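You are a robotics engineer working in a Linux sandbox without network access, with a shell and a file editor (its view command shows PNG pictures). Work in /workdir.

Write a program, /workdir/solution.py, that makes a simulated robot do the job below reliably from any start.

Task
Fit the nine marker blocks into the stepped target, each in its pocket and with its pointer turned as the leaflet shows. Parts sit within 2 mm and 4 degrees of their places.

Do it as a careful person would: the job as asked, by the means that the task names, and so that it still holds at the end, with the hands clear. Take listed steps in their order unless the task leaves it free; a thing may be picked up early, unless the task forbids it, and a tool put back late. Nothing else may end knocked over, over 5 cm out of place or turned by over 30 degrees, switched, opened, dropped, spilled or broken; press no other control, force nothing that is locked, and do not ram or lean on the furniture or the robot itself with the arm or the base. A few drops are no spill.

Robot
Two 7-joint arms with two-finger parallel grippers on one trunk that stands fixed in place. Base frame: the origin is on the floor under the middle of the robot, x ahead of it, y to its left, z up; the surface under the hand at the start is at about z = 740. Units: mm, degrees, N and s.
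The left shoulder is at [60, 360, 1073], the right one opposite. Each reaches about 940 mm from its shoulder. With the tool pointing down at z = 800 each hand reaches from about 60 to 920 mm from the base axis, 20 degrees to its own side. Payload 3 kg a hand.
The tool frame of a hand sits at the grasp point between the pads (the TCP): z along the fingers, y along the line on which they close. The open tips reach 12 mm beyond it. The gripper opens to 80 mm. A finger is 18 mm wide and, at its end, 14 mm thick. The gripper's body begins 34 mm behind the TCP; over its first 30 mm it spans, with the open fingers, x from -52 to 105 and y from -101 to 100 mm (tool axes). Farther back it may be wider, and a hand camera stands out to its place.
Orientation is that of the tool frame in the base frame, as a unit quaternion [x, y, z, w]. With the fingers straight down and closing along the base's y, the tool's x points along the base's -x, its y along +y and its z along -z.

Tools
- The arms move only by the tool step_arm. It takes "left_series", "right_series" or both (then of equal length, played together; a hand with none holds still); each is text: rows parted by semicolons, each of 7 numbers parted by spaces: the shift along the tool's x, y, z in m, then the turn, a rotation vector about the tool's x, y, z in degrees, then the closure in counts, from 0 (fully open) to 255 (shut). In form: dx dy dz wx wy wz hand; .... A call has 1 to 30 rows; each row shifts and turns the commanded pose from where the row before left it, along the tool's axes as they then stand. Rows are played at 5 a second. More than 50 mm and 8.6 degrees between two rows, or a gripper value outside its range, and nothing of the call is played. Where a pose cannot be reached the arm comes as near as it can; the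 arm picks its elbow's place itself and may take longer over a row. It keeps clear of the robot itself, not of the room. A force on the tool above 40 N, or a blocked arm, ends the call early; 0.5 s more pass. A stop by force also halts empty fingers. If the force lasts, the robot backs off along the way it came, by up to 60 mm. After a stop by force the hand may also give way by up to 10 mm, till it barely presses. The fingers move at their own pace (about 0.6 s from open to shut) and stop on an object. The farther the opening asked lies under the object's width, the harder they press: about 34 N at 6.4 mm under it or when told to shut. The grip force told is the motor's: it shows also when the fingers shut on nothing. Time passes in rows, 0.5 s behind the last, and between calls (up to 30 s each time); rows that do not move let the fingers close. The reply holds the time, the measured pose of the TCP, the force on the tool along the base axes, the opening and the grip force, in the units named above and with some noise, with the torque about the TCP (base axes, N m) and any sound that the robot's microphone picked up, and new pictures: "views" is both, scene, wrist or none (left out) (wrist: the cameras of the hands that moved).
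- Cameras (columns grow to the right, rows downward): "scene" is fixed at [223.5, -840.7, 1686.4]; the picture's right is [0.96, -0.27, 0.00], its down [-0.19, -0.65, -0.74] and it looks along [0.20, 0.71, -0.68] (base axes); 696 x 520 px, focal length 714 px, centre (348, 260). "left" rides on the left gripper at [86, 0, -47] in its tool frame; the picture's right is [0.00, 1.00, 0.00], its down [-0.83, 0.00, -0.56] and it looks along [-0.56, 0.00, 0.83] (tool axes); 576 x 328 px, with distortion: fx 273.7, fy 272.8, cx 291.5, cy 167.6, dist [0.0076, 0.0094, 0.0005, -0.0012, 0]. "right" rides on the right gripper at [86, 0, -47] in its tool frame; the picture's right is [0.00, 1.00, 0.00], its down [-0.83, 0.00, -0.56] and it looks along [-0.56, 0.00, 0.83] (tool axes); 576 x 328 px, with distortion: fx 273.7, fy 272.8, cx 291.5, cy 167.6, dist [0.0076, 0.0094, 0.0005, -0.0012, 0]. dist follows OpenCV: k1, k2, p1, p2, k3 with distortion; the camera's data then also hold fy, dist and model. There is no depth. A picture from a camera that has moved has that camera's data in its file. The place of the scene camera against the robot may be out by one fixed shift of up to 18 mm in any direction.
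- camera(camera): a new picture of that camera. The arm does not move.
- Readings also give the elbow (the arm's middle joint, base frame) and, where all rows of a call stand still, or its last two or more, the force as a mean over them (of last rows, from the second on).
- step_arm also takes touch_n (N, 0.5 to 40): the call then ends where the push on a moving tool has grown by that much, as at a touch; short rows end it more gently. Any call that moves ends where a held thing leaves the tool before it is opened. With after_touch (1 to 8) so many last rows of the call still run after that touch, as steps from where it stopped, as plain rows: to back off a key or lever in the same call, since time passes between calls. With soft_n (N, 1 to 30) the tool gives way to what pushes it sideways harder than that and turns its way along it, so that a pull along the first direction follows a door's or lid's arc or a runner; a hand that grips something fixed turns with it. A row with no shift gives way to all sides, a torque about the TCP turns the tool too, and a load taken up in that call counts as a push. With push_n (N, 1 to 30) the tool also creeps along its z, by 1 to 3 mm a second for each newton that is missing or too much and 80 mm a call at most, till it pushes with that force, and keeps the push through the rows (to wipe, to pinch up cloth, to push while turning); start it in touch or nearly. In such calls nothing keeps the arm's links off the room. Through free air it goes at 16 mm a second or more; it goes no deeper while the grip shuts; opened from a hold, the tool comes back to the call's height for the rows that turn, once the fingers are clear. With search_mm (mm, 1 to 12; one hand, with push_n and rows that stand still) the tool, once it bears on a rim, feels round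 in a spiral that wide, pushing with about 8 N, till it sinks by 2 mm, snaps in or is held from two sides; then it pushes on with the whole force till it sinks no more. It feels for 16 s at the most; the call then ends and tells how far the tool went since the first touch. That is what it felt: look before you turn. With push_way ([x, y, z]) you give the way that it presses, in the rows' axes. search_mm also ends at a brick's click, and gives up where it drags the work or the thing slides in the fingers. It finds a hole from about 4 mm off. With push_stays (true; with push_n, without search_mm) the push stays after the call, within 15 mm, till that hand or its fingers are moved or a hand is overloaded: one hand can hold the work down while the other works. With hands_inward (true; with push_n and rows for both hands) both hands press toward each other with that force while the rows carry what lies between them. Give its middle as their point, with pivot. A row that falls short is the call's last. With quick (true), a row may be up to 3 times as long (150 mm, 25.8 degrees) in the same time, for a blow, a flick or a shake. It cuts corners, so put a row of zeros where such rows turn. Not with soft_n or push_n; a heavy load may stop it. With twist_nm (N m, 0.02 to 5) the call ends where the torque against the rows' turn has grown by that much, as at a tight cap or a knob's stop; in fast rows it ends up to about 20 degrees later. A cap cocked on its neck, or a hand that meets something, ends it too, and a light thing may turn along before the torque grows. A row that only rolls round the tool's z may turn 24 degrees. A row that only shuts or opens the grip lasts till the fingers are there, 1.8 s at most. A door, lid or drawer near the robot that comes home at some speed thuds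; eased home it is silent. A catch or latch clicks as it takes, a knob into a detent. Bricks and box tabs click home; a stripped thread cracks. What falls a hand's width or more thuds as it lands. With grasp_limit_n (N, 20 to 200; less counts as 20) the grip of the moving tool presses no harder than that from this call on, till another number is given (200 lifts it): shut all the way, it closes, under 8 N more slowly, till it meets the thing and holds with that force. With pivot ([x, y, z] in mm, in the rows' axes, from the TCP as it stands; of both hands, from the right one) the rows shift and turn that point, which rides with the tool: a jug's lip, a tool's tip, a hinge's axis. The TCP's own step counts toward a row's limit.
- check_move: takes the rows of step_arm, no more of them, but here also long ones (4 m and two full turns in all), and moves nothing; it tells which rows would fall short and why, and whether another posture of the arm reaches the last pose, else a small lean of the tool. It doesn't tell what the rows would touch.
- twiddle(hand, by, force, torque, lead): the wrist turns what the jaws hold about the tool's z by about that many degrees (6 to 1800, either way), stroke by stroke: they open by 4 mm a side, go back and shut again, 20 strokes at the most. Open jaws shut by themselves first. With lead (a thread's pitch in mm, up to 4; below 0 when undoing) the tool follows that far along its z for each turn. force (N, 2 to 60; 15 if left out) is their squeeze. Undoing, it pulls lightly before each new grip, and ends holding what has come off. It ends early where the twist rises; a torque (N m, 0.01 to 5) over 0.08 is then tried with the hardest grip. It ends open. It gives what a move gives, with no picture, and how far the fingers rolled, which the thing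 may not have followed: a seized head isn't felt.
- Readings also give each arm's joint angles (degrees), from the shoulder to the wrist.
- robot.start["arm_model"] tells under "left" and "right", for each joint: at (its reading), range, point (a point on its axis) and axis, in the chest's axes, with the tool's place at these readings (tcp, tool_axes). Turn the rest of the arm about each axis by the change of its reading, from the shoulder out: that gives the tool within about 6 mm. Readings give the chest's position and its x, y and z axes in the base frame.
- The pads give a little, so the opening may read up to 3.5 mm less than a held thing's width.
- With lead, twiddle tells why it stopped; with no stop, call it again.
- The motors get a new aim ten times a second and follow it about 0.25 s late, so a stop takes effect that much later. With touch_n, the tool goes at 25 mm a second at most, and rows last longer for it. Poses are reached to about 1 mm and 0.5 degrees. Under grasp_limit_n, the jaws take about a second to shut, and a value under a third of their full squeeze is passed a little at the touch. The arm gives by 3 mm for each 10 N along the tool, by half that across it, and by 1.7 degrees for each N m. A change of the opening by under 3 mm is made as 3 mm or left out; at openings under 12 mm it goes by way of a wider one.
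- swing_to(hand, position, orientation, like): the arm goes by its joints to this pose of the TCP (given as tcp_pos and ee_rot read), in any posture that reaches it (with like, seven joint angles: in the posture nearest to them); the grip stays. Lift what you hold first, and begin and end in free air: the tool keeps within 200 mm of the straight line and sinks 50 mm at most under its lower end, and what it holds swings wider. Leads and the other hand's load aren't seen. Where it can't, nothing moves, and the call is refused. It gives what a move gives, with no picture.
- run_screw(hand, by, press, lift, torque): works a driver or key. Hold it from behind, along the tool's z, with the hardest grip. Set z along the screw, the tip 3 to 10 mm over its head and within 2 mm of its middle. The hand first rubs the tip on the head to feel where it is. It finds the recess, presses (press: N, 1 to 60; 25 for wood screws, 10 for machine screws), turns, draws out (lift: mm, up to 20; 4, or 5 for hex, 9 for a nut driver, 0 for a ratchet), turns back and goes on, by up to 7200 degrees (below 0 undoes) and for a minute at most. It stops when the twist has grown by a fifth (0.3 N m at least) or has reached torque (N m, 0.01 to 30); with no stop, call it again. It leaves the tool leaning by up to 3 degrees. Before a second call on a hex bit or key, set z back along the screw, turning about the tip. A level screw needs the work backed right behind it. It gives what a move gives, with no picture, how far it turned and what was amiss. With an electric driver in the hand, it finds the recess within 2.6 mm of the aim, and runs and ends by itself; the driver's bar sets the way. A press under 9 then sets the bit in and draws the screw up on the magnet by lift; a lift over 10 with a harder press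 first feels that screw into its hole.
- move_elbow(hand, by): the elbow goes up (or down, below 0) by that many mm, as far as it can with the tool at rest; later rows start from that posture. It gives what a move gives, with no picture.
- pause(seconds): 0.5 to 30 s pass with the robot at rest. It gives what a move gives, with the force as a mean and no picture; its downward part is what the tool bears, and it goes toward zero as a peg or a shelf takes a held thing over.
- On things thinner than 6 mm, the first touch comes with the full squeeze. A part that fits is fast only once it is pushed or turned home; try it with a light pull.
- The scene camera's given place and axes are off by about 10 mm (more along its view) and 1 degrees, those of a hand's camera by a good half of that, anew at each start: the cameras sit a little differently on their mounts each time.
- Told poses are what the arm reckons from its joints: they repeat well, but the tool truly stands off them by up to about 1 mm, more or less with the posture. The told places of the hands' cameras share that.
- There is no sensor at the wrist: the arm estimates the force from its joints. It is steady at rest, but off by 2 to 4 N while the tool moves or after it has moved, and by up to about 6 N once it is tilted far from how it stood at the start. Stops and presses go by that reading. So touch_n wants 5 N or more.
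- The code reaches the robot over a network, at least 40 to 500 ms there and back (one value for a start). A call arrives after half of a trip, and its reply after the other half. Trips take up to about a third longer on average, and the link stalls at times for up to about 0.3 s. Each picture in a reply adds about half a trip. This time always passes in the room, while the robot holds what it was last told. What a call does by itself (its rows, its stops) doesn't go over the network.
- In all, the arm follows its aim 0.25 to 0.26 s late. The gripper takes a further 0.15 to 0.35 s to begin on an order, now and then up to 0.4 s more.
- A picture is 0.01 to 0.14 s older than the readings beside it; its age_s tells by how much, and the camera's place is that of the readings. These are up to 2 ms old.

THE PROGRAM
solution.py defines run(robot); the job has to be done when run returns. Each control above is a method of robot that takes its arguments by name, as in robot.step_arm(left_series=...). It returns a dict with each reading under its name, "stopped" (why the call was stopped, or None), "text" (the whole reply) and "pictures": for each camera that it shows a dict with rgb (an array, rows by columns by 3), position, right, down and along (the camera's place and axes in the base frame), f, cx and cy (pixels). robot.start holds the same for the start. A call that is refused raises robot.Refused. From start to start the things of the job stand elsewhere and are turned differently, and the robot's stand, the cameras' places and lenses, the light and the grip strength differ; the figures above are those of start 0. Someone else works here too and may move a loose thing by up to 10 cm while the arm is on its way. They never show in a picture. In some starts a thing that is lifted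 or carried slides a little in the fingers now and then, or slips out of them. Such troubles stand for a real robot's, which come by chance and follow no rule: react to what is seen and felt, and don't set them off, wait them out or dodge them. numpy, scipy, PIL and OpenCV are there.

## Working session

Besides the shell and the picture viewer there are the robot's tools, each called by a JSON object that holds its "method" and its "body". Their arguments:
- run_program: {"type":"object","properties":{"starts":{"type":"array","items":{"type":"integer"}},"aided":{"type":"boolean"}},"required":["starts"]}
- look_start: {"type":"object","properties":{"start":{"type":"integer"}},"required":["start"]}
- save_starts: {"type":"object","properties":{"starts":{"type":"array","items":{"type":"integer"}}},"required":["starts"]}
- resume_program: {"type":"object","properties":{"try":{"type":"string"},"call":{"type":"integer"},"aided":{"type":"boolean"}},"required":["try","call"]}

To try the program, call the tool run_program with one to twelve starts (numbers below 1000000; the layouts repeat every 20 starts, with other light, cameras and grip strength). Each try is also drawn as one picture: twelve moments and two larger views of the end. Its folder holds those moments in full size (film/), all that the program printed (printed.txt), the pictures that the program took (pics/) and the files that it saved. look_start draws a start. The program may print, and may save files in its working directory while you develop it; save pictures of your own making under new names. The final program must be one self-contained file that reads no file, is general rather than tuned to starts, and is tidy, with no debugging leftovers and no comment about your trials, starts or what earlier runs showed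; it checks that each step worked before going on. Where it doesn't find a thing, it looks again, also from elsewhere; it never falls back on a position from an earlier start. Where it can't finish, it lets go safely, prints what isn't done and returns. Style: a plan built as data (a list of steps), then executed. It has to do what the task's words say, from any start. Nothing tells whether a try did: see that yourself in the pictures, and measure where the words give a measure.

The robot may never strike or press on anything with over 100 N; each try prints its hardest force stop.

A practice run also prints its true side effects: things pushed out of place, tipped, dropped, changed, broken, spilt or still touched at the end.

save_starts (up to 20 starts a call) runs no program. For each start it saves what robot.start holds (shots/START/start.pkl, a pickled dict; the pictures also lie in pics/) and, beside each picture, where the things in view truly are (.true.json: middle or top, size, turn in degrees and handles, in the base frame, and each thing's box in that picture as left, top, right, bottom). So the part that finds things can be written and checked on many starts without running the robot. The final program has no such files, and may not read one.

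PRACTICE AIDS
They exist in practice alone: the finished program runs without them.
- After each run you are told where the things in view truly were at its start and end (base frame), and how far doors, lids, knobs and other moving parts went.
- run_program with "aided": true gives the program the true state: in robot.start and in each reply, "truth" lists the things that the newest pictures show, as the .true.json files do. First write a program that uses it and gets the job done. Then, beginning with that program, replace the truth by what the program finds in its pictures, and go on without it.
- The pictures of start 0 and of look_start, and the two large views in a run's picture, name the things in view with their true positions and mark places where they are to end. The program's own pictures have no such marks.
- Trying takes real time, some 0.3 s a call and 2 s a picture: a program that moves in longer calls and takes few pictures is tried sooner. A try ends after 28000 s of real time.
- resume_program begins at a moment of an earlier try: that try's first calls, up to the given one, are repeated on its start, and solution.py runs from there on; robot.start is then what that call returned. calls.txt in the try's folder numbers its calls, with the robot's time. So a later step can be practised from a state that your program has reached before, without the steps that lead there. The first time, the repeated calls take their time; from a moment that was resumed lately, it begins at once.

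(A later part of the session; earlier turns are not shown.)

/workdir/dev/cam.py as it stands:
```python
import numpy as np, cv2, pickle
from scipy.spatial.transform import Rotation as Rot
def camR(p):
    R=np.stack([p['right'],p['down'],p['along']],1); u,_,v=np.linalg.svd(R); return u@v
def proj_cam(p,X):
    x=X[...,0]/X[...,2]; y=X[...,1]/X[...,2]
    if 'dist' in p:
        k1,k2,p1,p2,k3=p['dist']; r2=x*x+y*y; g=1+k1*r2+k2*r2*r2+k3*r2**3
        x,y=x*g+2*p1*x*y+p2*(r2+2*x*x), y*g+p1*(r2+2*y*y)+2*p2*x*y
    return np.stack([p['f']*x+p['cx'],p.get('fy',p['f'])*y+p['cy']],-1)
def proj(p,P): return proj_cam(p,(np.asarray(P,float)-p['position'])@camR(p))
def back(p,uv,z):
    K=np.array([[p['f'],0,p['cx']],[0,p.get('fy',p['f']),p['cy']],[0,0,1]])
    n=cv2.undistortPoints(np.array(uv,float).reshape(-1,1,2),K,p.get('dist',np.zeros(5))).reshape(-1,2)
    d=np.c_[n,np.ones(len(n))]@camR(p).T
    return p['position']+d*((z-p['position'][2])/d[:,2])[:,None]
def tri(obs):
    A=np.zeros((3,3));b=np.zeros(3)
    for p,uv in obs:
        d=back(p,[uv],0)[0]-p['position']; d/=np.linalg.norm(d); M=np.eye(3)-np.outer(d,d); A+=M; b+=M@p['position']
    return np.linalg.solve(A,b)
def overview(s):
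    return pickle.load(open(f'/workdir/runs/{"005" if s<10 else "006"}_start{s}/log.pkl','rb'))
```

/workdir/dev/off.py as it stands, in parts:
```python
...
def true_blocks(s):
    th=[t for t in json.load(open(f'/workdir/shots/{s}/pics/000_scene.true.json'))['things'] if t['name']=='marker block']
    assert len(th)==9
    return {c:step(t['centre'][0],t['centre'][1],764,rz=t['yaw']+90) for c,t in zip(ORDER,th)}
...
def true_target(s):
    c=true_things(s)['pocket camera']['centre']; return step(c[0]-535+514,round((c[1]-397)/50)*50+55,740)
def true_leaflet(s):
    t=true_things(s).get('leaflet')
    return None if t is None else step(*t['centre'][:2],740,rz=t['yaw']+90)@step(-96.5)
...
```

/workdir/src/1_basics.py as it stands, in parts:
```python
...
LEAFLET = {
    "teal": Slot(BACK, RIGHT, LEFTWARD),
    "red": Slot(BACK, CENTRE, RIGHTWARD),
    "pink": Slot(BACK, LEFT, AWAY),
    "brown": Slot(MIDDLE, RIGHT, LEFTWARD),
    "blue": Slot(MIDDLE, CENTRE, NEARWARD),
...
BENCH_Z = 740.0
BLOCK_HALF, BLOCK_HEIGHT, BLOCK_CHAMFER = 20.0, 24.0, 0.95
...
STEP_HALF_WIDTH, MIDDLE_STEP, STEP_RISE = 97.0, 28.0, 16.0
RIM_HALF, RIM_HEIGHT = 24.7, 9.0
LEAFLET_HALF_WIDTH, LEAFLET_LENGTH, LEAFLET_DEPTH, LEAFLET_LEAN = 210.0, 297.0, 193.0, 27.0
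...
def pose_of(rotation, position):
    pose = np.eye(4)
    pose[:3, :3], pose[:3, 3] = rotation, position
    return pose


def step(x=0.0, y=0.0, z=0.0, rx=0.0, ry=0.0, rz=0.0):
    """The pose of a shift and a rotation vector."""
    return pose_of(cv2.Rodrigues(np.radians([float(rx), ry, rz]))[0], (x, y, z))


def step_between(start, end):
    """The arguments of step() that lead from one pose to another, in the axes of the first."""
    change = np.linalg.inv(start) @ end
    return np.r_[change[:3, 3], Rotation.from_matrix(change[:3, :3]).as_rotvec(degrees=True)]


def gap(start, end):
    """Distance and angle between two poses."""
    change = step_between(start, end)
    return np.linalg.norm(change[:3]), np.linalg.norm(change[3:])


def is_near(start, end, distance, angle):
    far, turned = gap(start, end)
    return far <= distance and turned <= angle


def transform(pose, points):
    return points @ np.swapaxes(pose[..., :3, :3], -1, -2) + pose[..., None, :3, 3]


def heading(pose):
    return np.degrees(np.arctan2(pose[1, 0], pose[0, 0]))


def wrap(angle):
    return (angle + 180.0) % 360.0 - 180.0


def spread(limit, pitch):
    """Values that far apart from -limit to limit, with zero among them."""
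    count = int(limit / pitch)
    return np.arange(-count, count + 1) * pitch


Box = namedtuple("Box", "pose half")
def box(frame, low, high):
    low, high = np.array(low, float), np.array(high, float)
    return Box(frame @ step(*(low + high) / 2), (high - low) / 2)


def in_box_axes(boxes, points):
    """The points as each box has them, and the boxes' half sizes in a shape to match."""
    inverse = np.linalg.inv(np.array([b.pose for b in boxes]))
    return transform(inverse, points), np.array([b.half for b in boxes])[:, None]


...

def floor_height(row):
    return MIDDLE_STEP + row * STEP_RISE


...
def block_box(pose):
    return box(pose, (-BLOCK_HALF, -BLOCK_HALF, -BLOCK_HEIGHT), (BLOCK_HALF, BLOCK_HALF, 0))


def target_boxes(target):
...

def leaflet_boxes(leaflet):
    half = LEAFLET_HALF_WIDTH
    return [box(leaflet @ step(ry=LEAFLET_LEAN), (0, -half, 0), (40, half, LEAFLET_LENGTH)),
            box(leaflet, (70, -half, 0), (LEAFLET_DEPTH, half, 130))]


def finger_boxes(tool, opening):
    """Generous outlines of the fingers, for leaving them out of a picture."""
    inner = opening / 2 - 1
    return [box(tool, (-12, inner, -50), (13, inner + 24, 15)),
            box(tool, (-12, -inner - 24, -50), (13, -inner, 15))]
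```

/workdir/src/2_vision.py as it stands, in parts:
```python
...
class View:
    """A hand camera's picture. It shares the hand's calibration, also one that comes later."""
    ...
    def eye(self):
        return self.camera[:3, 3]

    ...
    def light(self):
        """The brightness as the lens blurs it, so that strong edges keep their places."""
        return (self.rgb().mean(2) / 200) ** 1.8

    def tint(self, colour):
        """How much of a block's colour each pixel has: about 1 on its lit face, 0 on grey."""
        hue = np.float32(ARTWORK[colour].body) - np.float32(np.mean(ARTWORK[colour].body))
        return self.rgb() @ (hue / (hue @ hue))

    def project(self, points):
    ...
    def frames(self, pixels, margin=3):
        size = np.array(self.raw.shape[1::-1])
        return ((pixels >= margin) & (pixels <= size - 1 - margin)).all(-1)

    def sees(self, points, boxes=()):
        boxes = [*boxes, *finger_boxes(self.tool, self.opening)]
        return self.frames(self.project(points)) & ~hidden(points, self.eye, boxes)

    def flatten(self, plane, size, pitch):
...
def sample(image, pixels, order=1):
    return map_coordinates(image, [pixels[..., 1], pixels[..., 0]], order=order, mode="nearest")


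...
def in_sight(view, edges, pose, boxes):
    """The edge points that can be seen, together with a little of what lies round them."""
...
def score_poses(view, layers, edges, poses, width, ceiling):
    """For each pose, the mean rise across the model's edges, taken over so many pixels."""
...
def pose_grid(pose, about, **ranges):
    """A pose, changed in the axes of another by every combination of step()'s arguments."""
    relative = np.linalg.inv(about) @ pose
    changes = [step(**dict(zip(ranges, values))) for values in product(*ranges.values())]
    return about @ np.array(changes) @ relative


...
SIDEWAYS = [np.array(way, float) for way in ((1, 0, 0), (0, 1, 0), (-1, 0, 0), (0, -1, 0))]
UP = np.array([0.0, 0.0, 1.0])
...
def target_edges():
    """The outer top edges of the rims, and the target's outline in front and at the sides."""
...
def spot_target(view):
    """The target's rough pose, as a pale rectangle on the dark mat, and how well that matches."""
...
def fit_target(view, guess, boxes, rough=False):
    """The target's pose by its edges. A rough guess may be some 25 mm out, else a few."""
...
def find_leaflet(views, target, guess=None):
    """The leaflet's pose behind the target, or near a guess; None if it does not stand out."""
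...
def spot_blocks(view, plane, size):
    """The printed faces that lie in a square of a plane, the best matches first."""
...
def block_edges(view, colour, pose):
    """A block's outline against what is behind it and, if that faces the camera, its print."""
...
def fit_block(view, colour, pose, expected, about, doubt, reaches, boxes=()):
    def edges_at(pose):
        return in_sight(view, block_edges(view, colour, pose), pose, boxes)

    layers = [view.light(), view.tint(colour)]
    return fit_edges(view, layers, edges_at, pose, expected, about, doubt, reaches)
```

```bash
cd /workdir; python - <<'EOF'
p='src/1_basics.py'; s=open(p).read()
old=s[s.index('def in_box_axes'):s.index('def floor_height')]
new='''def stacked(boxes):
    return np.array([b.pose for b in boxes]), np.array([b.half for b in boxes])


def hidden(points, eye, boxes):
    """Which points have a box between them and the eye."""
    poses, half = stacked(boxes)
    local, half = transform(np.linalg.inv(poses), np.vstack([points, eye])), half[:, None] - 0.2
    start, ray = local[:, :-1], local[:, -1:] - local[:, :-1] + 1e-9
    first, second = (-half - start) / ray, (half - start) / ray
    enters, leaves = np.minimum(first, second).max(2), np.maximum(first, second).min(2)
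    return ((leaves > np.maximum(enters, 0)) & (enters < 1)).any(0)


def clearance(some, others, enough=30.0):
    """The room between two sets of boxes, up to what is enough; zero or less where they meet."""
    (poses, half), (other_poses, other_half) = stacked(some), stacked(others)
    relative = np.linalg.inv(other_poses) @ poses[:, None]
    extent = (np.abs(relative[..., :3, :3]) @ half[:, None, :, None])[..., 0]
    i, j = np.nonzero((np.abs(relative[..., :3, 3]) - extent - other_half).max(2) < enough)
    if len(i) == 0:
        return enough
    edges, offset = relative[i, j, :3, :3].swapaxes(1, 2), relative[i, j, :3, 3:]
    faces = np.broadcast_to(np.eye(3), edges.shape)
    crossed = np.cross(edges[:, None], faces[:, :, None]).reshape(-1, 9, 3)
    axes = np.concatenate([faces, edges, crossed], 1)
    axes = axes / np.maximum(np.linalg.norm(axes, axis=2, keepdims=True), 1e-6)
    apart = (np.abs(axes @ offset) - np.abs(axes @ edges.swapaxes(1, 2)) @ half[i, :, None]
             - np.abs(axes) @ other_half[j, :, None])
    return min(enough, apart.max(1).min())


def placed(pose, boxes):
    return [Box(pose @ b.pose, b.half) for b in boxes]


'''
s=s.replace(old,new)
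old=s[s.index('def leaflet_boxes'):]
new='''def leaflet_boxes(leaflet):
    """The leaning card and its prop, with some room to spare all round."""
    half = LEAFLET_HALF_WIDTH + 6
    return [box(leaflet @ step(ry=LEAFLET_LEAN), (-6, -half, 0), (40, half, LEAFLET_LENGTH + 6)),
            box(leaflet, (70, -half, 0), (LEAFLET_DEPTH, half, 130))]


def beyond_mat_boxes(target):
    """What lies round the target's mat: the wall, and other kits with their own leaflets."""
    return [box(target, (380, -900, 0), (500, 900, 900)),
            box(target, (-270, 310, 0), (380, 900, 32)),
            box(target, (140, 370, 0), (380, 900, 270)),
            box(target, (-270, -900, 0), (380, -355, 20)),
            box(target, (5, -900, 0), (150, -330, 80)),
            box(target, (140, -900, 0), (380, -395, 270))]


def finger_boxes(tool, opening):
    """Generous outlines of the fingers, for leaving them out of a picture."""
    inner = opening / 2 - 1
    return [box(tool, (-12, inner, -50), (13, inner + 24, 15)),
            box(tool, (-12, -inner - 24, -50), (13, -inner, 15))]


@lru_cache(None)
def gripper_boxes(opening):
    """The fingers, the gripper's body, its camera and the wrist, in the tool's frame."""
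    tool, inner = np.eye(4), opening / 2
    boxes = [box(tool, (-52, -101, -110), (34, 101, -34)),
             box(tool, (30, -30, -110), (105, 30, -34)),
             box(tool, (-60, -60, -290), (60, 60, -110))]
    for side in (tool, step(rz=180)):
        boxes += [box(side, (-9, inner, -2), (9, inner + 17, 12)),
                  box(side, (-11, inner, -18), (11, inner + 22, -2)),
                  box(side, (-11, inner, -34), (11, inner + 27, -18))]
    return boxes
'''
s=s.replace(old,new)
s=s.replace('''def step_between(''','''def raised(pose, height):
    return step(z=height) @ pose


def step_between(''')
open(p,'w').write(s)
EOF
cat > src/3_hand.py <<'EOF'

# ---------------------------------------------------------------------------------------------
# A hand
# ---------------------------------------------------------------------------------------------

WIDE, SHUT = 80, 0
ROW_LENGTH, ROW_ANGLE, ROWS_A_CALL = 40.0, 8.0, 30
CAMERA_MOUNT = step(86, 0, -47, ry=-34.2) @ step(rz=90)
WRIST_BEHIND_TOOL, WRIST_OFFSET, WRIST_REACH = 207.0, 88.0, (225.0, 712.0)
YAW_RANGE = 155.0


class Trouble(Exception):
    """Something went otherwise than planned."""


def downward(position=(0, 0, 0), yaw=0.0, lean=0.0):
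    """A tool pose with the fingers down; leaning, they point away from the camera's side."""
    return step(*position, rz=yaw) @ step(ry=180 - lean)


class Hand:
    def __init__(self, robot, side):
        self.robot, self.side, self.sign = robot, side, 1 if side == "left" else -1
        self.shoulder = np.add(robot.start["chest position"], (60, 360 * self.sign, 0))
        self.rest = downward((360, 540 * self.sign, 1080))
        self.mount, self.white_gain = CAMERA_MOUNT, np.ones(3, np.float32)
        self.read(robot.start)
        self.asked_opening = WIDE

    def read(self, reply):
        rotation = Rotation.from_quat(reply[f"{self.side}_ee_rot"]).as_matrix()
        self.pose = pose_of(rotation, reply[f"{self.side}_tcp_pos"])
        self.opening = reply[f"{self.side}_grip_width"]

    def middle_yaw(self, tool):
        """The tool's yaw at which the last joint is in the middle of its range."""
        outward = tool[:3, 3] - self.shoulder
        return np.degrees(np.arctan2(outward[1], outward[0])) - 45 * self.sign

    def yaw(self, tool):
        middle = self.middle_yaw(tool)
        return middle + wrap(np.degrees(np.arctan2(-tool[0, 1], tool[1, 1])) - middle)

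    def spare_reach(self, tool):
        """How far a pose is inside the arm's limits, in mm or half degrees; below zero if not."""
        back = self.shoulder - tool[:3, 3] + WRIST_BEHIND_TOOL * tool[:3, 2]
        along = back @ tool[:3, 2]
        wrist = np.hypot(along, np.sqrt(max(back @ back - along ** 2, 0)) - WRIST_OFFSET)
        return min(wrist - WRIST_REACH[0], WRIST_REACH[1] - wrist,
                   2 * (YAW_RANGE - abs(self.yaw(tool) - self.middle_yaw(tool))))

    def trace(self, waypoints, length=ROW_LENGTH, angle=ROW_ANGLE):
        """Poses along straight legs; the tool turns the way round that the last joint allows."""
        poses = [waypoints[0]]
        for start, end in zip(waypoints, waypoints[1:]):
            shift, turn = end[:3, 3] - start[:3, 3], self.yaw(end) - self.yaw(start)
            tilt = step_between(start, step(rz=-turn) @ end)[3:]
            count = max(np.linalg.norm(shift) / length, (abs(turn) + np.linalg.norm(tilt)) / angle)
            for share in np.linspace(0, 1, int(count) + 2)[1:]:
                turned = step(rz=share * turn) @ start @ step(0, 0, 0, *share * tilt)
                poses.append(pose_of(turned[:3, :3], start[:3, 3] + share * shift))
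        return poses

    def series(self, poses):
        closure = round(255 * (1 - self.asked_opening / WIDE))
        rows = [step_between(*pair) / (1000, 1000, 1000, 1, 1, 1) for pair in zip(poses, poses[1:])]
        text = ";".join(" ".join(f"{value:.6f}" for value in row) + f" {closure}" for row in rows)
        return {f"{self.side}_series": text}

    def can_follow(self, waypoints):
        try:
            reply = self.robot.check_move(**self.series(self.trace([self.pose, *waypoints], 400, 60)))
        except self.robot.Refused:
            return False
        return f"{self.side} hand would fall short" not in reply

    def play(self, poses, **options):
        """Play the rows between these poses; tells why they were stopped, if they were."""
        for first in range(0, len(poses) - 1, ROWS_A_CALL):
            reply = self.robot.step_arm(**self.series(poses[first:first + ROWS_A_CALL + 1]), **options)
            self.read(reply)
            if reply["stopped"]:
                return reply["stopped"]
        return None

    def move(self, *waypoints):
        """Go through the waypoints, with a short halt at each so that no corner is cut."""
        poses = [self.pose]
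        for waypoint in waypoints:
            poses += self.trace([poses[-1], waypoint])[1:] + [waypoint]
        stopped = self.play(poses)
        if stopped or not is_near(self.pose, waypoints[-1], 5, 2.5):
            raise Trouble(f"the {self.side} hand did not arrive: {stopped or 'it fell short'}")

    def feel_to(self, goal, force):
        """Go slowly toward a pose, until something pushes back with that force."""
        self.play(self.trace([self.pose, goal], length=5), touch_n=force)

    def set_opening(self, opening):
        """Open or shut the fingers, and wait until they stand still."""
        self.asked_opening = opening
        for _ in range(4):
            before = self.opening
            self.play([self.pose] * 3)
            if abs(self.opening - before) < 0.5 or abs(self.opening - opening) < 1.5:
                return

    def look(self):
        return View(self, self.robot.camera(camera=self.side)["pictures"][self.side])

    def viewpoint(self, point, distance, yaw, lean):
        """The tool pose at which the camera looks at a point from that far off."""
        camera = downward(yaw=yaw, lean=lean) @ self.mount
        return downward(point - distance * camera[:3, 2] - camera[:3, 3], yaw, lean)

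    def calibrate(self, views, targets):
        """Set the camera's mount so that its views agree on the target; returns the target."""
        seen = [np.linalg.inv(view.camera) @ target for view, target in zip(views, targets)]
        level = step(*targets[0][:2, 3], BENCH_Z, rz=heading(targets[0]))

        def misfit(values):
            mount, target = CAMERA_MOUNT @ step(*values[:6]), level @ step(*values[6:])
            errors = [step_between(target, view.tool @ mount @ relative)
                      for view, relative in zip(views, seen)]
            return np.r_[np.ravel(np.divide(errors, (0.5, 0.5, 0.5, 0.25, 0.25, 0.15))),
                         values / (5, 5, 5, 0.5, 0.5, 0.5, 50, 50, 1, 0.3, 0.3, 10)]

        values = least_squares(misfit, np.zeros(12)).x
        self.mount = CAMERA_MOUNT @ step(*values[:6])
        return level @ step(*values[6:])

    def balance_white(self, view, target):
        """Scale the camera's colours so that the target's pale rims come out neutral."""
        edges = in_sight(view, target_edges(), target, target_boxes(target))
        pixels = view.project(transform(target, edges.at + 1.5 * edges.rise))
        pale = [np.median(sample(np.float32(view.raw[..., i]), pixels)) for i in range(3)]
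        self.white_gain = np.float32(190 / np.array(pale))
EOF
cat > src/4_planner.py <<'EOF'

# ---------------------------------------------------------------------------------------------
# What is known of the bench, and the moves that it allows
# ---------------------------------------------------------------------------------------------

PICK_OPENING, RELEASE_OPENING = 50, 47
LEANS = (0, 10, -10, 20, -20, 30, -30)
HOVER_TO_PICK, HOVER_TO_PLACE = 60.0, 45.0
LEAST_ROOM, AMPLE_ROOM, TRAVEL_ROOM = 3.0, 10.0, 15.0
MAT_SPOTS = list(product(range(-210, 50, 35), range(-210, 211, 35)))

# One block taken from where it lies to a goal; the grip is the tool's pose in the block's frame.
Move = namedtuple("Move", "colour hand grip goal")


class Bench:
    def __init__(self):
        self.target = self.leaflet = None
        self.blocks = {}

    def seat(self, colour):
        return self.target @ seat(colour)

    def is_seated(self, colour):
        return colour in self.blocks and is_near(self.blocks[colour], self.seat(colour), 2.5, 4)

    def missing(self):
        return [colour for colour in LEAFLET if colour not in self.blocks]

    def block_boxes(self, *without):
        return [block_box(pose) for colour, pose in self.blocks.items() if colour not in without]

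    def fixtures(self):
        boxes = [box(step(z=BENCH_Z), (0, -900, -50), (1500, 900, 0))]
        if self.target is not None:
            boxes += target_boxes(self.target) + beyond_mat_boxes(self.target)
        if self.leaflet is not None:
            boxes += leaflet_boxes(self.leaflet)
        return boxes

    def obstacles(self, *without):
        return self.fixtures() + self.block_boxes(*without)

    def observe(self, view, centre, size):
        """Bring the blocks up to date with a picture; new ones are sought round the centre."""
        confirmed = set()
        for colour, pose in list(self.blocks.items()):
            fit = self.refit(view, colour, pose)
            if fit.points >= 60 and fit.support > 0.75:
                self.blocks[colour] = fit.pose
                confirmed.add(colour)
            elif fit.points >= 30 and fit.support < 0.4:
                del self.blocks[colour]
        self.discover(view, centre, size, confirmed)

    def discover(self, view, centre, size, known):
        plane = step(*centre[:2], BENCH_Z + BLOCK_HEIGHT)
        known = set(known)
        for colour, pose, match in spot_blocks(view, plane, size):
            if match > 0.68 and colour not in known:
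                fit = self.refit(view, colour, pose)
                if fit.points >= 40 and fit.support > 0.6:
                    self.blocks[colour] = fit.pose
                    known.add(colour)

    def refit(self, view, colour, pose):
        """A resting block's pose by its edges, from a pose that is a few mm out."""
        level = step(*pose[:3, 3], rz=heading(pose))
        if abs(pose[2, 3] - BENCH_Z - BLOCK_HEIGHT) < 4:
            level[2, 3] = BENCH_Z + BLOCK_HEIGHT
        pixels_a_mm = view.focal[0] / np.linalg.norm(view.eye - pose[:3, 3])
        reaches = np.clip(np.array([2.0, 1.5, 1.0, 0.7]) * pixels_a_mm, 1.5, 6)
        return fit_block(view, colour, pose, level, level, (5, 5, 1, 2, 2, 5), reaches,
                         self.obstacles(colour))


def grips(block):
    """Tool poses in a block's frame: the pads on two opposite sides, their tips at its middle."""
    centre = block @ step(z=-BLOCK_HEIGHT / 2)
    for across, lean in product(SIDEWAYS, LEANS):
        if abs(block[2, :3] @ across) < 0.5:
            up = max((way for way in (*SIDEWAYS, UP, -UP) if way @ across == 0),
                     key=lambda way: block[2, :3] @ way)
            upright = centre @ pose_of(np.c_[np.cross(across, up), across, up], (0, 0, 0))
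            slant = np.sin(np.radians(lean))
            tool = upright @ downward((5 * slant, 0, 9 * abs(slant)), lean=lean) @ step(z=-12)
            yield np.linalg.inv(block) @ tool, lean


def pose_cost(hand, tool, opening, obstacles):
    """How awkward it is to come down to a tool pose from above; infinite if it cannot be done."""
    reach = min(hand.spare_reach(tool), hand.spare_reach(raised(tool, HOVER_TO_PICK)))
    if reach < 0:
        return np.inf
    sweep = [part for height in (0, 25, 50)
             for part in placed(raised(tool, height), gripper_boxes(opening))]
    room = clearance(sweep, obstacles, AMPLE_ROOM)
    if room < LEAST_ROOM:
        return np.inf
    return 4 * (AMPLE_ROOM - room) + 0.4 * max(0, 50 - reach) + 0.05 * abs(hand.yaw(tool))


def holds(hands, block, obstacles):
    """The ways to take hold of a block, as (cost, hand, grip), the easiest first."""
    ways = [(0.5 * abs(lean) + pose_cost(hand, block @ grip, PICK_OPENING, obstacles), hand, grip)
            for grip, lean in grips(block) for hand in hands]
    return sorted((way for way in ways if way[0] < np.inf), key=lambda way: way[0])


def moves_to(colour, goal, ways, obstacles):
    """Those holds with which a block can be let go at a goal, as (cost, move), the easiest first."""
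    moves = [(cost + 2 * pose_cost(hand, goal @ grip, RELEASE_OPENING, obstacles),
              Move(colour, hand, grip, goal)) for cost, hand, grip in ways]
    return sorted((move for move in moves if move[0] < np.inf), key=lambda move: move[0])


class Planner:
    def __init__(self, hands, bench):
        self.hands, self.bench = hands, bench

    def at_its_turn(self, colour):
        """The fixed things and the seated blocks as they will be when this block's turn comes."""
        earlier = list(LEAFLET)[:list(LEAFLET).index(colour)]
        return self.bench.fixtures() + [block_box(self.bench.seat(other)) for other in earlier]

    def moves(self, colour):
        """Moves that bring a block nearer to its seat, the best first."""
        bench = self.bench
        for other, pose in bench.blocks.items():
            if other != colour and not bench.is_seated(other):
                in_the_way = clearance([block_box(pose)], [block_box(bench.seat(colour))]) < 12
                if in_the_way or not holds(self.hands, pose, self.at_its_turn(other)):
                    yield from self.moves_aside(other)
        obstacles = bench.obstacles(colour)
        ways = holds(self.hands, bench.blocks[colour], obstacles)
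        if clearance([block_box(raised(bench.seat(colour), 15))], obstacles) > 2:
            yield from (move for _, move in moves_to(colour, bench.seat(colour), ways, obstacles))
        yield from self.moves_aside(colour)
        for other in sorted(bench.blocks, key=lambda c: gap(bench.blocks[c], bench.blocks[colour])[0]):
            if other != colour and gap(bench.blocks[other], bench.blocks[colour])[0] < 150:
                yield from self.moves_aside(other)

    def moves_aside(self, colour, ways=None):
        """Moves to a free spot on the mat from which the block can go straight to its seat."""
        block, obstacles = self.bench.blocks[colour], self.bench.obstacles(colour)
        ways = holds(self.hands, block, obstacles)[:12] if ways is None else ways
        later = self.at_its_turn(colour)
        onward = [move for _, move in moves_to(
            colour, self.bench.seat(colour),
            [(abs(lean), hand, grip) for grip, lean in grips(np.eye(4)) for hand in self.hands],
            later)][:4]
        found = []
        for spot in self.free_spots(colour)[:12] if ways else []:
            for turn in range(0, 360, 30):
                goal = spot @ step(rz=turn)
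                next_cost = min((pose_cost(move.hand, goal @ move.grip, PICK_OPENING, obstacles + later)
                                 for move in onward), default=np.inf)
                if next_cost < np.inf:
                    found += [(cost + next_cost, move)
                              for cost, move in moves_to(colour, goal, ways, obstacles)[:1]]
            if len(found) > 8:
                break
        return [move for _, move in sorted(found, key=lambda pair: pair[0])[:4]]

    def free_spots(self, colour):
        """Places on the mat with room round them: the roomiest, and of those the nearest, first."""
        bench, rated = self.bench, []
        others = bench.obstacles(colour)[1:]
        for x, y in MAT_SPOTS:
            spot = bench.target @ step(x, y, BLOCK_HEIGHT)
            room = clearance([block_box(spot)], others, 60)
            if room > 25:
                rated.append((room - 0.03 * gap(spot, bench.blocks[colour])[0], spot))
        return [spot for _, spot in sorted(rated, key=lambda pair: -pair[0])]

    def route(self, hand, start, goal, load, obstacles):
        """Waypoints up, across and down that keep clear of everything; None if there are none."""
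        shape = gripper_boxes(max(hand.asked_opening, PICK_OPENING)) + load
        lowest = max(start[2, 3], goal[2, 3])
        best, most = None, LEAST_ROOM
        for rise, retreat in sorted(product((0, 25, 50, 90, 150, 230), (0, 70, 140, 220)), key=sum):
            first, last = (raised(end, lowest + rise - end[2, 3]) for end in (start, goal))
            crossing = [first, last]
            if retreat:
                turning_point = (first[:3, 3] + last[:3, 3]) / 2
                turning_point[0] = min(first[0, 3], last[0, 3]) - retreat + 70
                crossing[1:1] = [pose_of(end[:3, :3], turning_point) for end in (first, last)]
            poses = hand.trace(crossing, 25, 10)
            if min(map(hand.spare_reach, poses)) < min(0, hand.spare_reach(start)):
                continue
            sweep = [part for pose in poses for part in placed(pose, shape)]
            room = clearance(sweep, obstacles, TRAVEL_ROOM)
            if room > most + 1:
                best, most = [*crossing, goal], room
            if room >= TRAVEL_ROOM:
                break
        if best is None:
            return None
        return [end for before, end in zip([start, *best], best)
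                if end is goal or not is_near(before, end, 2, 1)]
EOF
cat > src/5_job.py <<'EOF'

# ---------------------------------------------------------------------------------------------
# The job
# ---------------------------------------------------------------------------------------------

OVERVIEW, CLOSE_UP = 440.0, 200.0
TOUCH, PUSH, FIRM_PUSH = 8.0, 10.0, 20.0
SURVEY_POINTS = ((-90, 150), (110, 170))
SEARCH_POINTS = ((-150, 240), (60, 280), (200, 270), (-170, 0), (0, 0), (-100, 400), (100, 400))


class Job:
    def __init__(self, robot):
        self.left, self.right = self.hands = Hand(robot, "left"), Hand(robot, "right")
        self.bench = Bench()
        self.planner = Planner(self.hands, self.bench)
        self.views = []
        self.held = None

    # ----- Getting about

    def use(self, hand):
        """Take the other hand out of this one's way."""
        self.park(self.left if hand is self.right else self.right)

    def park(self, hand):
        if not is_near(hand.pose, hand.rest, 10, 5):
            self.travel(hand, hand.rest)

    def route(self, hand, goal, start=None, move=None):
        load = [block_box(np.linalg.inv(move.grip))] if move else []
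        obstacles = self.bench.obstacles(move.colour) if move else self.bench.obstacles()
        return self.planner.route(hand, hand.pose if start is None else start, goal, load, obstacles)

    def travel(self, hand, goal, move=None):
        route = self.route(hand, goal, move=move)
        if route is None:
            raise Trouble(f"there is no clear way for the {hand.side} hand")
        hand.move(*route)

    def look_at(self, hand, point, distance, yaw=0):
        """A picture of a point from about that far off; None if the hand cannot get there."""
        self.use(hand)
        for lean, turn in product((-20, -10, 0, 10, 20), (0, 15, -15)):
            tool = hand.viewpoint(point, distance, yaw + turn, lean)
            room = clearance(placed(tool, gripper_boxes(WIDE)), self.bench.obstacles())
            if hand.spare_reach(tool) > 10 and room > 25:
                route = self.route(hand, tool)
                if route and hand.can_follow(route):
                    hand.move(*route)
                    return hand.look()
        return None

    def on_bench(self, x, y, z=0.0):
        return (self.bench.target @ step(x, y, z))[:3, 3]

    # ----- Learning the bench

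    def find_target(self):
        for x, y, hand in product((620, 780, 480), (120, 320), self.hands):
            view = self.look_at(hand, np.array([x, y * hand.sign, BENCH_Z]), OVERVIEW)
            match, pose = spot_target(view) if view else (0, None)
            if match > 0.62:
                self.bench.target = pose
                return
        raise Trouble("the target is not to be seen")

    def survey(self, hand):
        views = [self.look_at(hand, self.on_bench(x, y * hand.sign), OVERVIEW)
                 for x, y in SURVEY_POINTS]
        if not any(views):
            raise Trouble(f"the {hand.side} hand cannot look over the bench")
        self.views += filter(None, views)

    def locate_leaflet(self):
        pose, scores = find_leaflet(self.views, self.bench.target)
        self.bench.leaflet = pose

    def calibrate(self, hand):
        views, targets = [], []
        for yaw in (0, 55, -55, 30, -30, 80 * -hand.sign):
            view = self.look_at(hand, self.on_bench(0, 0, MIDDLE_STEP), CLOSE_UP, yaw)
            fit = fit_target(view, self.bench.target, [], rough=True) if view else None
            if fit and fit.support > 0.6:
                views.append(view)
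                targets.append(fit.pose)
            if len(views) == 3:
                hand.balance_white(views[0], targets[0])
                self.bench.target = hand.calibrate(views, targets)
                self.views += views
                return
        raise Trouble(f"the {hand.side} camera does not make out the target")

    def locate_blocks(self):
        for view in self.views:
            self.bench.discover(view, view.eye + (100, 0, 0), 700, self.bench.blocks)
        self.search()

    def search(self):
        """Look over the bench from one place after another until every block is found."""
        for (x, y), hand in product(SURVEY_POINTS + SEARCH_POINTS, self.hands):
            if not self.bench.missing():
                return
            point = self.on_bench(x, y * hand.sign)
            view = self.look_at(hand, point, 0.8 * OVERVIEW)
            if view:
                self.bench.discover(view, point, 640, self.bench.blocks)
        if self.bench.missing():
            raise Trouble(f"not to be seen: {', '.join(self.bench.missing())}")

    # ----- Handling a block

    def fit(self, colour):
        for _ in range(12):
            self.search()
            if self.bench.is_seated(colour):
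                return
            move = self.approach(colour)
            if self.pick(move):
                self.place()
        raise Trouble(f"the {colour} block does not get to its pocket")

    def approach(self, colour):
        """Take the first move that the arm can do to its end, and go to above its block."""
        for move in self.planner.moves(colour):
            hand, pick, place = move.hand, self.bench.blocks[move.colour] @ move.grip, move.goal @ move.grip
            above = raised(pick, HOVER_TO_PICK)
            there = self.route(hand, above)
            onward = self.route(hand, raised(place, HOVER_TO_PLACE), above, move)
            if there and onward:
                self.use(hand)
                if hand.can_follow([*there, pick, above, *onward, place]):
                    hand.asked_opening = PICK_OPENING
                    hand.move(*there)
                    return move
        raise Trouble(f"there is no way to move the {colour} block")

    def pick(self, move):
        """Look at the block, take it and lift it; False if it no longer lies as was planned for."""
        colour, hand, bench = move.colour, move.hand, self.bench
        expected = bench.blocks[colour]
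        bench.observe(hand.look(), expected[:3, 3], 280)
        if bench.missing() or not is_near(bench.blocks[colour], expected, 8, 8):
            return False
        tool = bench.blocks[colour] @ move.grip
        if pose_cost(hand, tool, PICK_OPENING - 2, bench.obstacles(colour)) == np.inf:
            return False
        hand.move(raised(tool, 30))
        hand.feel_to(tool, TOUCH)
        if not is_near(hand.pose, tool, 2.5, 2):
            raise Trouble(f"the fingers met something on the way down to the {colour} block")
        hand.set_opening(SHUT)
        if not self.is_gripping(hand):
            del bench.blocks[colour]
            raise Trouble(f"the fingers missed the {colour} block")
        self.held = move._replace(grip=np.linalg.inv(bench.blocks[colour]) @ hand.pose)
        hand.move(raised(hand.pose, HOVER_TO_PICK))
        self.measure_grip(hand.look())
        return True

    @staticmethod
    def is_gripping(hand):
        return abs(hand.opening - 2 * BLOCK_HALF + 1) < 2.5

    def measure_grip(self, view):
        """See how the held block sits in the fingers."""
        colour, hand, grip, _ = self.held
        fit = fit_held_block(view, colour, view.tool @ np.linalg.inv(grip))
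        if not self.is_gripping(hand) or fit.support < 0.6:
            raise Trouble(f"the {colour} block is not in the fingers as it should be")
        self.held = self.held._replace(grip=np.linalg.inv(fit.pose) @ view.tool)
        return fit.pose

    def place(self):
        colour, hand, grip, goal = self.held
        bench = self.bench
        to_seat = is_near(goal, bench.seat(colour), 5, 5)
        self.travel(hand, raised(goal @ grip, HOVER_TO_PLACE), self.held)
        for _ in range(4):
            view = hand.look()
            block = self.measure_grip(view)
            if to_seat:
                goal = self.seat_in(view, colour, [block_box(block)])
            if self.lower(goal @ self.held.grip):
                break
            hand.move(raised(goal @ self.held.grip, HOVER_TO_PLACE))
        else:
            raise Trouble(f"the {colour} block does not go down")
        hand.set_opening(RELEASE_OPENING)
        self.held, bench.blocks[colour] = None, goal
        hand.move(raised(hand.pose, HOVER_TO_PLACE))
        bench.observe(hand.look(), goal[:3, 3], 200)

    def seat_in(self, view, colour, boxes):
        """A block's seat, from the target as this picture shows it."""
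        fit = fit_target(view, self.bench.target, boxes + self.bench.block_boxes(colour))
        return (fit.pose if fit.support > 0.5 else self.bench.target) @ seat(colour)

    def lower(self, tool):
        """Set the held block down; False if it comes to rest above its goal."""
        hand = self.held.hand
        hand.feel_to(raised(tool, RIM_HEIGHT + 5), TOUCH)
        if not is_near(hand.pose, raised(tool, RIM_HEIGHT + 5), 0.5, 0.5):
            hand.feel_to(raised(tool, RIM_HEIGHT + 3), TOUCH)
        for force in (PUSH, FIRM_PUSH):
            hand.feel_to(raised(tool, -3), force)
            height = hand.pose[2, 3] - tool[2, 3]
            if height < 2.5 or height > RIM_HEIGHT - 2:
                break
        return height < 4 and self.is_gripping(hand)

    def recover(self):
        """After trouble: set down what is held, open the fingers and rise."""
        for hand in self.hands:
            if self.held and self.held.hand is hand:
                if self.is_gripping(hand):
                    self.set_aside()
                else:
                    self.bench.blocks.pop(self.held.colour, None)
                self.held = None
            if hand.asked_opening == SHUT:
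                hand.set_opening(PICK_OPENING)
            if hand.pose[2, 3] < BENCH_Z + 120:
                hand.move(raised(hand.pose, BENCH_Z + 125 - hand.pose[2, 3]))

    def set_aside(self):
        colour, hand, grip, _ = self.held
        for move in self.planner.moves_aside(colour, [(0, hand, grip)]):
            tool = move.goal @ grip
            self.travel(hand, raised(tool, HOVER_TO_PLACE), self.held)
            hand.feel_to(raised(tool, -15), TOUCH)
            self.bench.blocks[colour] = move.goal
            return

    def inspect(self):
        pass

    def clear_hands(self):
        for hand in self.hands:
            self.park(hand)


Step = namedtuple("Step", "name action arguments")


def build_plan(job):
    return [
        Step("find the target", job.find_target, ()),
        *(Step(f"look over the {hand.side} half of the bench", job.survey, (hand,))
          for hand in job.hands),
        Step("find the leaflet", job.locate_leaflet, ()),
        *(Step(f"calibrate the {hand.side} camera", job.calibrate, (hand,))
          for hand in reversed(job.hands)),
        Step("place the leaflet more exactly", job.locate_leaflet, ()),
        Step("find the blocks", job.locate_blocks, ()),
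        *(Step(f"fit the {colour} block", job.fit, (colour,)) for colour in LEAFLET),
        Step("check every block", job.inspect, ()),
        Step("take the hands clear", job.clear_hands, ()),
    ]


def carry_out(job, step_, tries=6):
    for _ in range(tries):
        try:
            job.recover()
            step_.action(*step_.arguments)
            return True
        except Trouble as trouble:
            print(f"{step_.name}: {trouble}")
    return False


def run(robot):
    job = Job(robot)
    plan = build_plan(job)
    for number, step_ in enumerate(plan):
        if not carry_out(job, step_):
            print("Not done:", "; ".join(left.name for left in plan[number:]))
            carry_out(job, plan[-1])
            return
    print("All nine blocks are in their pockets.")
EOF
cat >> src/2_vision.py <<'EOF'


def fit_held_block(view, colour, expected):
    """The pose of a block between the pads, where it may have slid and turned."""
    pads = view.tool @ step(z=7)
    edges = in_sight(view, block_edges(view, colour, expected), expected, [])
    poses = pose_grid(expected, pads, x=spread(12, 1.5), z=spread(12, 1.5), ry=spread(24, 4))
    scores = score_poses(view, [view.light(), view.tint(colour)], edges, poses, 5, 0.15)
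    starts = (expected, poses[scores.argmax()])
    fits = [fit_block(view, colour, start, expected, pads, (6, 1, 6, 0.7, 8, 1), (7, 5, 3, 2))
            for start in starts]
    return max(fits, key=lambda fit: fit.support)
EOF
cat > dev/rec.py <<'EOF'


# ---- dev recorder
import pickle as _pk, time as _tm, traceback as _tb, io as _io, contextlib as _cl
class _Rec:
    def __init__(s, robot):
        s._r = robot; s.start = robot.start; s.Refused = robot.Refused; s.log = [('start', {}, s._pack(robot.start))]; s.t = 0
    def _pack(s, rep):
        rep = dict(rep)
        if rep.get('pictures'):
            rep['pictures'] = {k: {**p, 'rgb': cv2.imencode('.png', np.asarray(p['rgb']))[1]} for k, p in rep['pictures'].items()}
        return rep
    def __getattr__(s, name):
        def call(**kw):
            try: rep = getattr(s._r, name)(**kw)
            except s.Refused as e:
                s.log.append((name, kw, {'refused': str(e)})); _note('REFUSED', name, str(e)[:200]); raise
            s.log.append((name, kw, s._pack(rep))); s.t = rep.get('time_s', s.t)
            if name == 'check_move':
                for k in rep:
                    if 'short' in k: _note('  check:', str(rep[k])[:200])
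            elif rep.get('stopped') and 'as was asked' not in rep['stopped']: _note('  STOP', rep['stopped'][:160])
            return rep
        return call
_TR = []; _R = [None]
def _note(*a):
    _TR.append('%3d %5.0f ' % (len(_R[0].log), _R[0].t) + ' '.join(str(x) for x in a))
def _f(v, n=1): return '[' + ' '.join('%.*f' % (n, x) for x in v) + ']'
def _p(T): return _f([*T[:3, 3], heading(T), np.degrees(np.arccos(np.clip(abs(T[2, 2]), 0, 1)))])
def _wrap(owner, name, after):
    f = getattr(owner, name) if not isinstance(owner, dict) else owner[name]
    def g(*a, **k):
        t = _tm.process_time(); r = f(*a, **k); after(r, _tm.process_time() - t, *a, **k); return r
    setattr(owner, name, g) if not isinstance(owner, dict) else owner.__setitem__(name, g)
exec(open('/workdir/dev/hooks.py').read())
_run = run
def run(robot):
    r = _R[0] = _Rec(robot); t0 = _tm.time(); _TR.clear()
    import builtins
    globals()['print'] = lambda *a: (_note('PRINT', *a), builtins.print(*[str(x)[:110] for x in a]))
    try: _run(r)
    except Exception:
        _note(_tb.format_exc()); builtins.print(_tb.format_exc()[-600:])
    finally:
        _pk.dump(r.log, open('log.pkl', 'wb')); open('trace.txt', 'w').write('\n'.join(_TR) + '\n')
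        builtins.print('real %.0f s, cpu %.0f s, robot %.0f s, calls %d' % (_tm.time() - t0, _tm.process_time(), r.t, len(r.log)))
EOF
cat > dev/hooks.py <<'EOF'
_G = globals()
_wrap(_G, 'spot_target', lambda r, t, v: _note('spot_target %.2f' % r[0], _p(r[1])))
_wrap(_G, 'find_leaflet', lambda r, t, *a: _note('leaflet', _p(r[0]), _f(np.atleast_1d(r[1]), 2), '%.1fs' % t))
_wrap(_G, 'fit_target', lambda r, t, v, g, *a, **k: _note('  fit_target', _f(step_between(g, r.pose), 2), '%.2f/%d' % r[1:]))
_wrap(_G, 'fit_held_block', lambda r, t, v, c, e: _note('  held', c, _f(step_between(v.tool @ step(z=7), r.pose @ np.linalg.inv(e) @ v.tool @ step(z=7)), 2), '%.2f/%d' % r[1:], 'w', v.opening))
_wrap(Hand, 'calibrate', lambda r, t, h, *a: _note('calibrated', h.side, _f(step_between(CAMERA_MOUNT, h.mount), 2), _p(r), _f(h.white_gain, 2)))
_wrap(Job, 'approach', lambda m, t, j, c: _note('MOVE', m.colour, m.hand.side, 'from', _p(j.bench.blocks[m.colour]), 'to', _p(m.goal), 'yaws %.0f %.0f lean %.0f' % (m.hand.yaw(j.bench.blocks[m.colour] @ m.grip), m.hand.yaw(m.goal @ m.grip), np.degrees(np.arcsin(m.grip[2, 0])) * -1), '' if is_near(m.goal, j.bench.seat(m.colour), 5, 5) else 'ASIDE', '%.1fs' % t))
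_wrap(Hand, 'feel_to', lambda r, t, h, g, f: _note('    feel', f, _f(h.pose[:3, 3] - g[:3, 3]), _f(step_between(g, h.pose)[3:]), _R[0].log[-1][2][h.side + '_force'], 'touch' if _R[0].log[-1][2]['stopped'] else ''))
_wrap(Job, 'locate_blocks', lambda r, t, j: _note('blocks', {c: _p(p) for c, p in j.bench.blocks.items()}))
_wrap(Job, 'look_at', lambda r, t, j, h, p, d, y=0: _note('look_at', h.side, _f(p, 0), d, y, 'NONE' if r is None else _p(r.tool)))
_obs = Bench.observe
def _observe(b, v, c, s):
    before = dict(b.blocks); _obs(b, v, c, s); out = []
    for k in LEAFLET:
        if k in before and k not in b.blocks: out.append(k + ' LOST')
        elif k in b.blocks and k not in before: out.append(k + ' FOUND ' + _p(b.blocks[k]))
        elif k in before and before[k] is not b.blocks[k]:
            d = gap(before[k], b.blocks[k]); near = np.linalg.norm(before[k][:3, 3] - c) < 5
            if near or d[0] > 2 or d[1] > 3: out.append(k + ' ' + _f(step_between(before[k], b.blocks[k])) + (' seat %.1f %.1f' % gap(b.blocks[k], b.seat(k)) if gap(b.blocks[k], b.seat(k))[0] < 20 else ''))
    _note('  observe', '; '.join(out))
Bench.observe = _observe
EOF
cat > dev/build.py <<'EOF'
import glob,sys
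s='\n'.join(open(f).read() for f in sorted(glob.glob('/workdir/src/*.py')))
if 'final' not in sys.argv: s+=open('/workdir/dev/rec.py').read()
open('/workdir/solution.py','w').write(s); compile(s,'solution.py','exec'); print(len(s.splitlines()),'lines')
EOF
python dev/build.py
```

```text
1293 lines
```

```bash
cd /workdir; cat > dev/plansim.py <<'EOF'
import sys; sys.path.insert(0,'/workdir/dev')
exec(open('/workdir/dev/off.py').read())
for f in sorted(glob.glob('/workdir/src/[345]_*.py')): exec(compile(open(f).read(),f,'exec'))
class FakeRobot:
    class Refused(Exception): pass
    def __init__(s): s.start=pickle.load(open('/workdir/shots/0/start.pkl','rb'))
Hand.can_follow=lambda s,w:True
def _mv(s,*w): s.pose=w[-1]
Hand.move=_mv
def simulate(target,leaflet,blocks,verbose=False):
    job=Job(FakeRobot()); b=job.bench; b.target,b.leaflet,b.blocks=target,leaflet,dict(blocks); out=[]; n=0
    for h in job.hands: h.pose=h.rest
    for c in LEAFLET:
        for i in range(9):
            if b.is_seated(c): break
            try: m=job.approach(c)
            except Trouble as t: out.append(f'!!{t} at {(np.linalg.inv(target)@b.blocks[c])[:2,3].round()}'); return False,out
            seat_=is_near(m.goal,b.seat(m.colour),5,5); n+=1
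            lean=-np.degrees(np.arcsin(np.clip((m.goal@m.grip)[2,0],-1,1))); yaw=m.hand.yaw(m.goal@m.grip)
            out.append(m.colour[:3]+m.hand.side[0].upper()+('' if seat_ else '*')+(f'^{lean:.0f}' if abs(lean)>1 else '')+(f'@{yaw:.0f}' if seat_ and abs(yaw)>5 else ''))
            b.blocks[m.colour]=m.goal; m.hand.pose=raised(m.goal@m.grip,45)
        else: out.append('!!loop '+c); return False,out
    return True,out
def layout(s):
    T=true_target(s); L=true_leaflet(s)
    if L is None: L=T@step(140,-60,rz=-5)
    return T,L,true_blocks(s)
if __name__=='__main__':
    for s in map(int,sys.argv[1:]) if sys.argv[1:] else range(20):
        t0=time.time(); ok,out=simulate(*layout(s)); print(s,ok,' '.join(out),'%.1fs'%(time.time()-t0))
EOF
python dev/plansim.py
```

```text
0 False teaL* teaR* teaR* teaR* teaR* teaR* teaR* teaR* teaR* !!loop teal 2.5s
1 False teaR* teaR* teaR* teaR* teaR* teaR* teaR* teaR* teaR* !!loop teal 2.3s
2 False teaR* teaR* teaR* teaR* teaR* teaR* teaR* teaR* teaR* !!loop teal 2.1s
3 False purR*^-20 teaR*^10 teaR* teaR* teaR* teaR* teaR* teaR* teaR* !!loop teal 1.8s
4 False teaL* teaL* teaL* teaL* teaL* teaL* teaL* teaL* teaL* !!loop teal 2.0s
5 False teaR*^10 teaR* teaR* teaR* teaR* teaR* teaR* teaR* teaR* !!loop teal 1.9s
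6 False teaL* teaL* teaL* teaL* teaL* teaL* teaL* teaL* teaL* !!loop teal 2.5s
7 False teaL* teaL* teaL* teaL* teaL* teaL* teaL* teaL* teaL* !!loop teal 2.1s
8 False teaL* teaL* teaL* teaL* teaL* teaL* teaL* teaL* teaL* !!loop teal 2.0s
9 False teaR* teaR* teaR* teaR* teaR* teaR* teaR* teaR* teaR* !!loop teal 2.1s
10 False teaR* teaR* teaR* teaR* teaR* teaR* teaR* teaR* teaR* !!loop teal 2.0s
11 False teaL* teaL* teaL* teaL* teaL* teaL* teaL* teaL* teaL* !!loop teal 1.9s
12 False teaR* teaL* teaL* teaL* teaL* teaL* teaL* teaL* teaL* !!loop teal 1.8s
13 False teaR* teaL* teaL* teaL* teaL* teaL* teaL* teaL* teaL* !!loop teal 1.5s
14 False teaL*^10 teaR* teaR* teaR* teaR* teaR* teaR* teaR* teaR* !!loop teal 1.8s
15 False teaR* teaR* teaR* teaR* teaR* teaR* teaR* teaR* teaR* !!loop teal 2.3s
16 False teaR* teaR* teaR* teaR* teaR* teaR* teaR* teaR* teaR* !!loop teal 2.1s
17 False teaR* teaR* teaR* teaR* teaR* teaR* teaR* teaR* teaR* !!loop teal 2.3s
18 False teaR*^10 teaR* teaR* teaR* teaR* teaR* teaR* teaR* teaR* !!loop teal 2.2s
19 False yelR* yelR* yelR* yelR* yelR* yelR* yelR* yelR* yelR* !!loop teal 2.3s
```

```bash
cd /workdir; python - <<'EOF'
p='src/1_basics.py'; s=open(p).read()
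old=s[s.index('def finger_boxes'):]
new='''@lru_cache(None)
def finger_boxes(opening):
    """The two fingers, which thicken toward their roots, in the tool's frame."""
    inner = opening / 2
    return [box(side, (-half, inner, root), (half, inner + thickness, tip))
            for side in (step(), step(rz=180))
            for half, thickness, root, tip in ((9, 17, -2, 12), (11, 22, -18, -2), (11, 27, -34, -18))]


# The gripper's body, its camera and the wrist, in the tool's frame.
BODY_BOXES = [box(step(), (-52, -101, -110), (34, 101, -34)),
              box(step(), (30, -30, -110), (105, 30, -34)),
              box(step(), (-60, -60, -290), (60, 60, -110))]
'''
s=s.replace(old,new); open(p,'w').write(s)
p='src/2_vision.py'; s=open(p).read()
s=s.replace('''        boxes = [*boxes, *finger_boxes(self.tool, self.opening)]
        return self.frames(self.project(points)) & ~hidden(points, self.eye, boxes)
''','''        inner = self.opening / 2 - 1
        fingers = [box(self.tool @ step(rz=turn), (-13, inner, -50), (13, inner + 24, 15))
                   for turn in (0, 180)]
        return self.frames(self.project(points)) & ~hidden(points, self.eye, [*boxes, *fingers])
''')
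open(p,'w').write(s)
p='src/4_planner.py'; s=open(p).read()
old=s[s.index('    sweep = [part for height in (0, 25, 50)'):s.index('def holds')]
new='''    cost = 0.4 * max(0, 50 - reach) + 0.05 * abs(hand.yaw(tool))
    for shape, (least, ample) in ((finger_boxes(opening), FINGER_ROOM), (BODY_BOXES, BODY_ROOM)):
        sweep = [part for height in (0, 40) for part in placed(raised(tool, height), shape)]
        room = clearance(sweep, obstacles, ample)
        if room < least:
            return np.inf
        cost += 25 * (ample - room) / (ample - least)
    return cost


'''
s=s.replace(old,new)
s=s.replace("LEAST_ROOM, AMPLE_ROOM, TRAVEL_ROOM = 3.0, 10.0, 15.0","FINGER_ROOM, BODY_ROOM, TRAVEL_ROOM = (2.0, 8.0), (4.0, 15.0), (3.0, 15.0)  # least and ample")
s=s.replace("shape = gripper_boxes(max(hand.asked_opening, PICK_OPENING)) + load","shape = finger_boxes(max(hand.asked_opening, PICK_OPENING)) + BODY_BOXES + load")
s=s.replace("best, most = None, LEAST_ROOM","best, (most, ample) = None, TRAVEL_ROOM").replace("obstacles, TRAVEL_ROOM)","obstacles, ample)").replace("room >= TRAVEL_ROOM","room >= ample")
open(p,'w').write(s)
p='src/5_job.py'; s=open(p).read()
s=s.replace("placed(tool, gripper_boxes(WIDE))","placed(tool, finger_boxes(WIDE) + BODY_BOXES)")
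open(p,'w').write(s)
EOF
python dev/plansim.py
```

```text
0 False teaL^-10 redR pinR oraR* !!there is no way to move the brown block at [ 82. 270.] 1.0s
1 False teaR redL pinL broL bluL !!there is no way to move the yellow block at [ 215. -257.] 0.9s
2 False teaR@90 redR pinL broL bluL yelR purL oraR !!there is no way to move the green block at [ 214. -244.] 1.1s
3 True purL*^10 teaR^10@90 redR pinR broL^-10 bluR^20 yelL purL oraR greR^10 1.0s
4 True teaL redR^10 pinL broL bluR yelR purL oraL*^10 oraL greR* greL 1.2s
5 True teaR^10@90 redL^10 pinL^10 broL^20 bluL yelR^20 purL oraL* oraL greR* greR 1.0s
6 False teaL redL pinR broL*^-20 broL bluR yelR !!there is no way to move the purple block at [  29. -239.] 1.4s
7 True teaR redL@-90 pinL broR bluL yelR purL oraL^-10@-180 greR^-10@180 1.0s
8 True oraL*^10 teaR redR^10 pinL@-90 broR bluR yelR purL oraL greR 1.0s
9 True teaR redL pinR broL bluL yelL purR oraL*^-20 oraL^10 greL 1.1s
10 True teaR^-10 redL pinL broL bluR yelL purL oraL^10 greL 1.0s
11 True teaL redR pinL* pinL broR bluR^10 yelR*^10 yelR purL* purR oraL greR 1.6s
12 True teaR redL@-90 pinL broL bluR yelR purR oraR greR 0.9s
13 True teaR^-20@180 redL^-20@-180 pinL^20 broL^10 bluL^10 yelL purL*^20 purL oraL greR*^-10 greL^20 1.0s
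14 True teaL@-90 redL pinL broL@-180 bluR yelL purL oraR greL 0.9s
15 False teaL redR oraL* oraL* oraL* oraL* oraL* oraL* oraL* oraL* oraL* !!loop pink 2.6s
16 True teaR redL pinL^-20 broL bluL yelR purR* purR oraL greR* greR 1.2s
17 True teaL redR pinR broR bluL yelL purL oraL* oraL greR 1.0s
18 True teaR^-10@90 redR@90 pinL broR bluL yelL purR oraL greR 0.9s
19 False yelR* yelR* yelR* yelR* yelR* yelR* yelR* yelR* yelR* !!loop teal 2.3s
```

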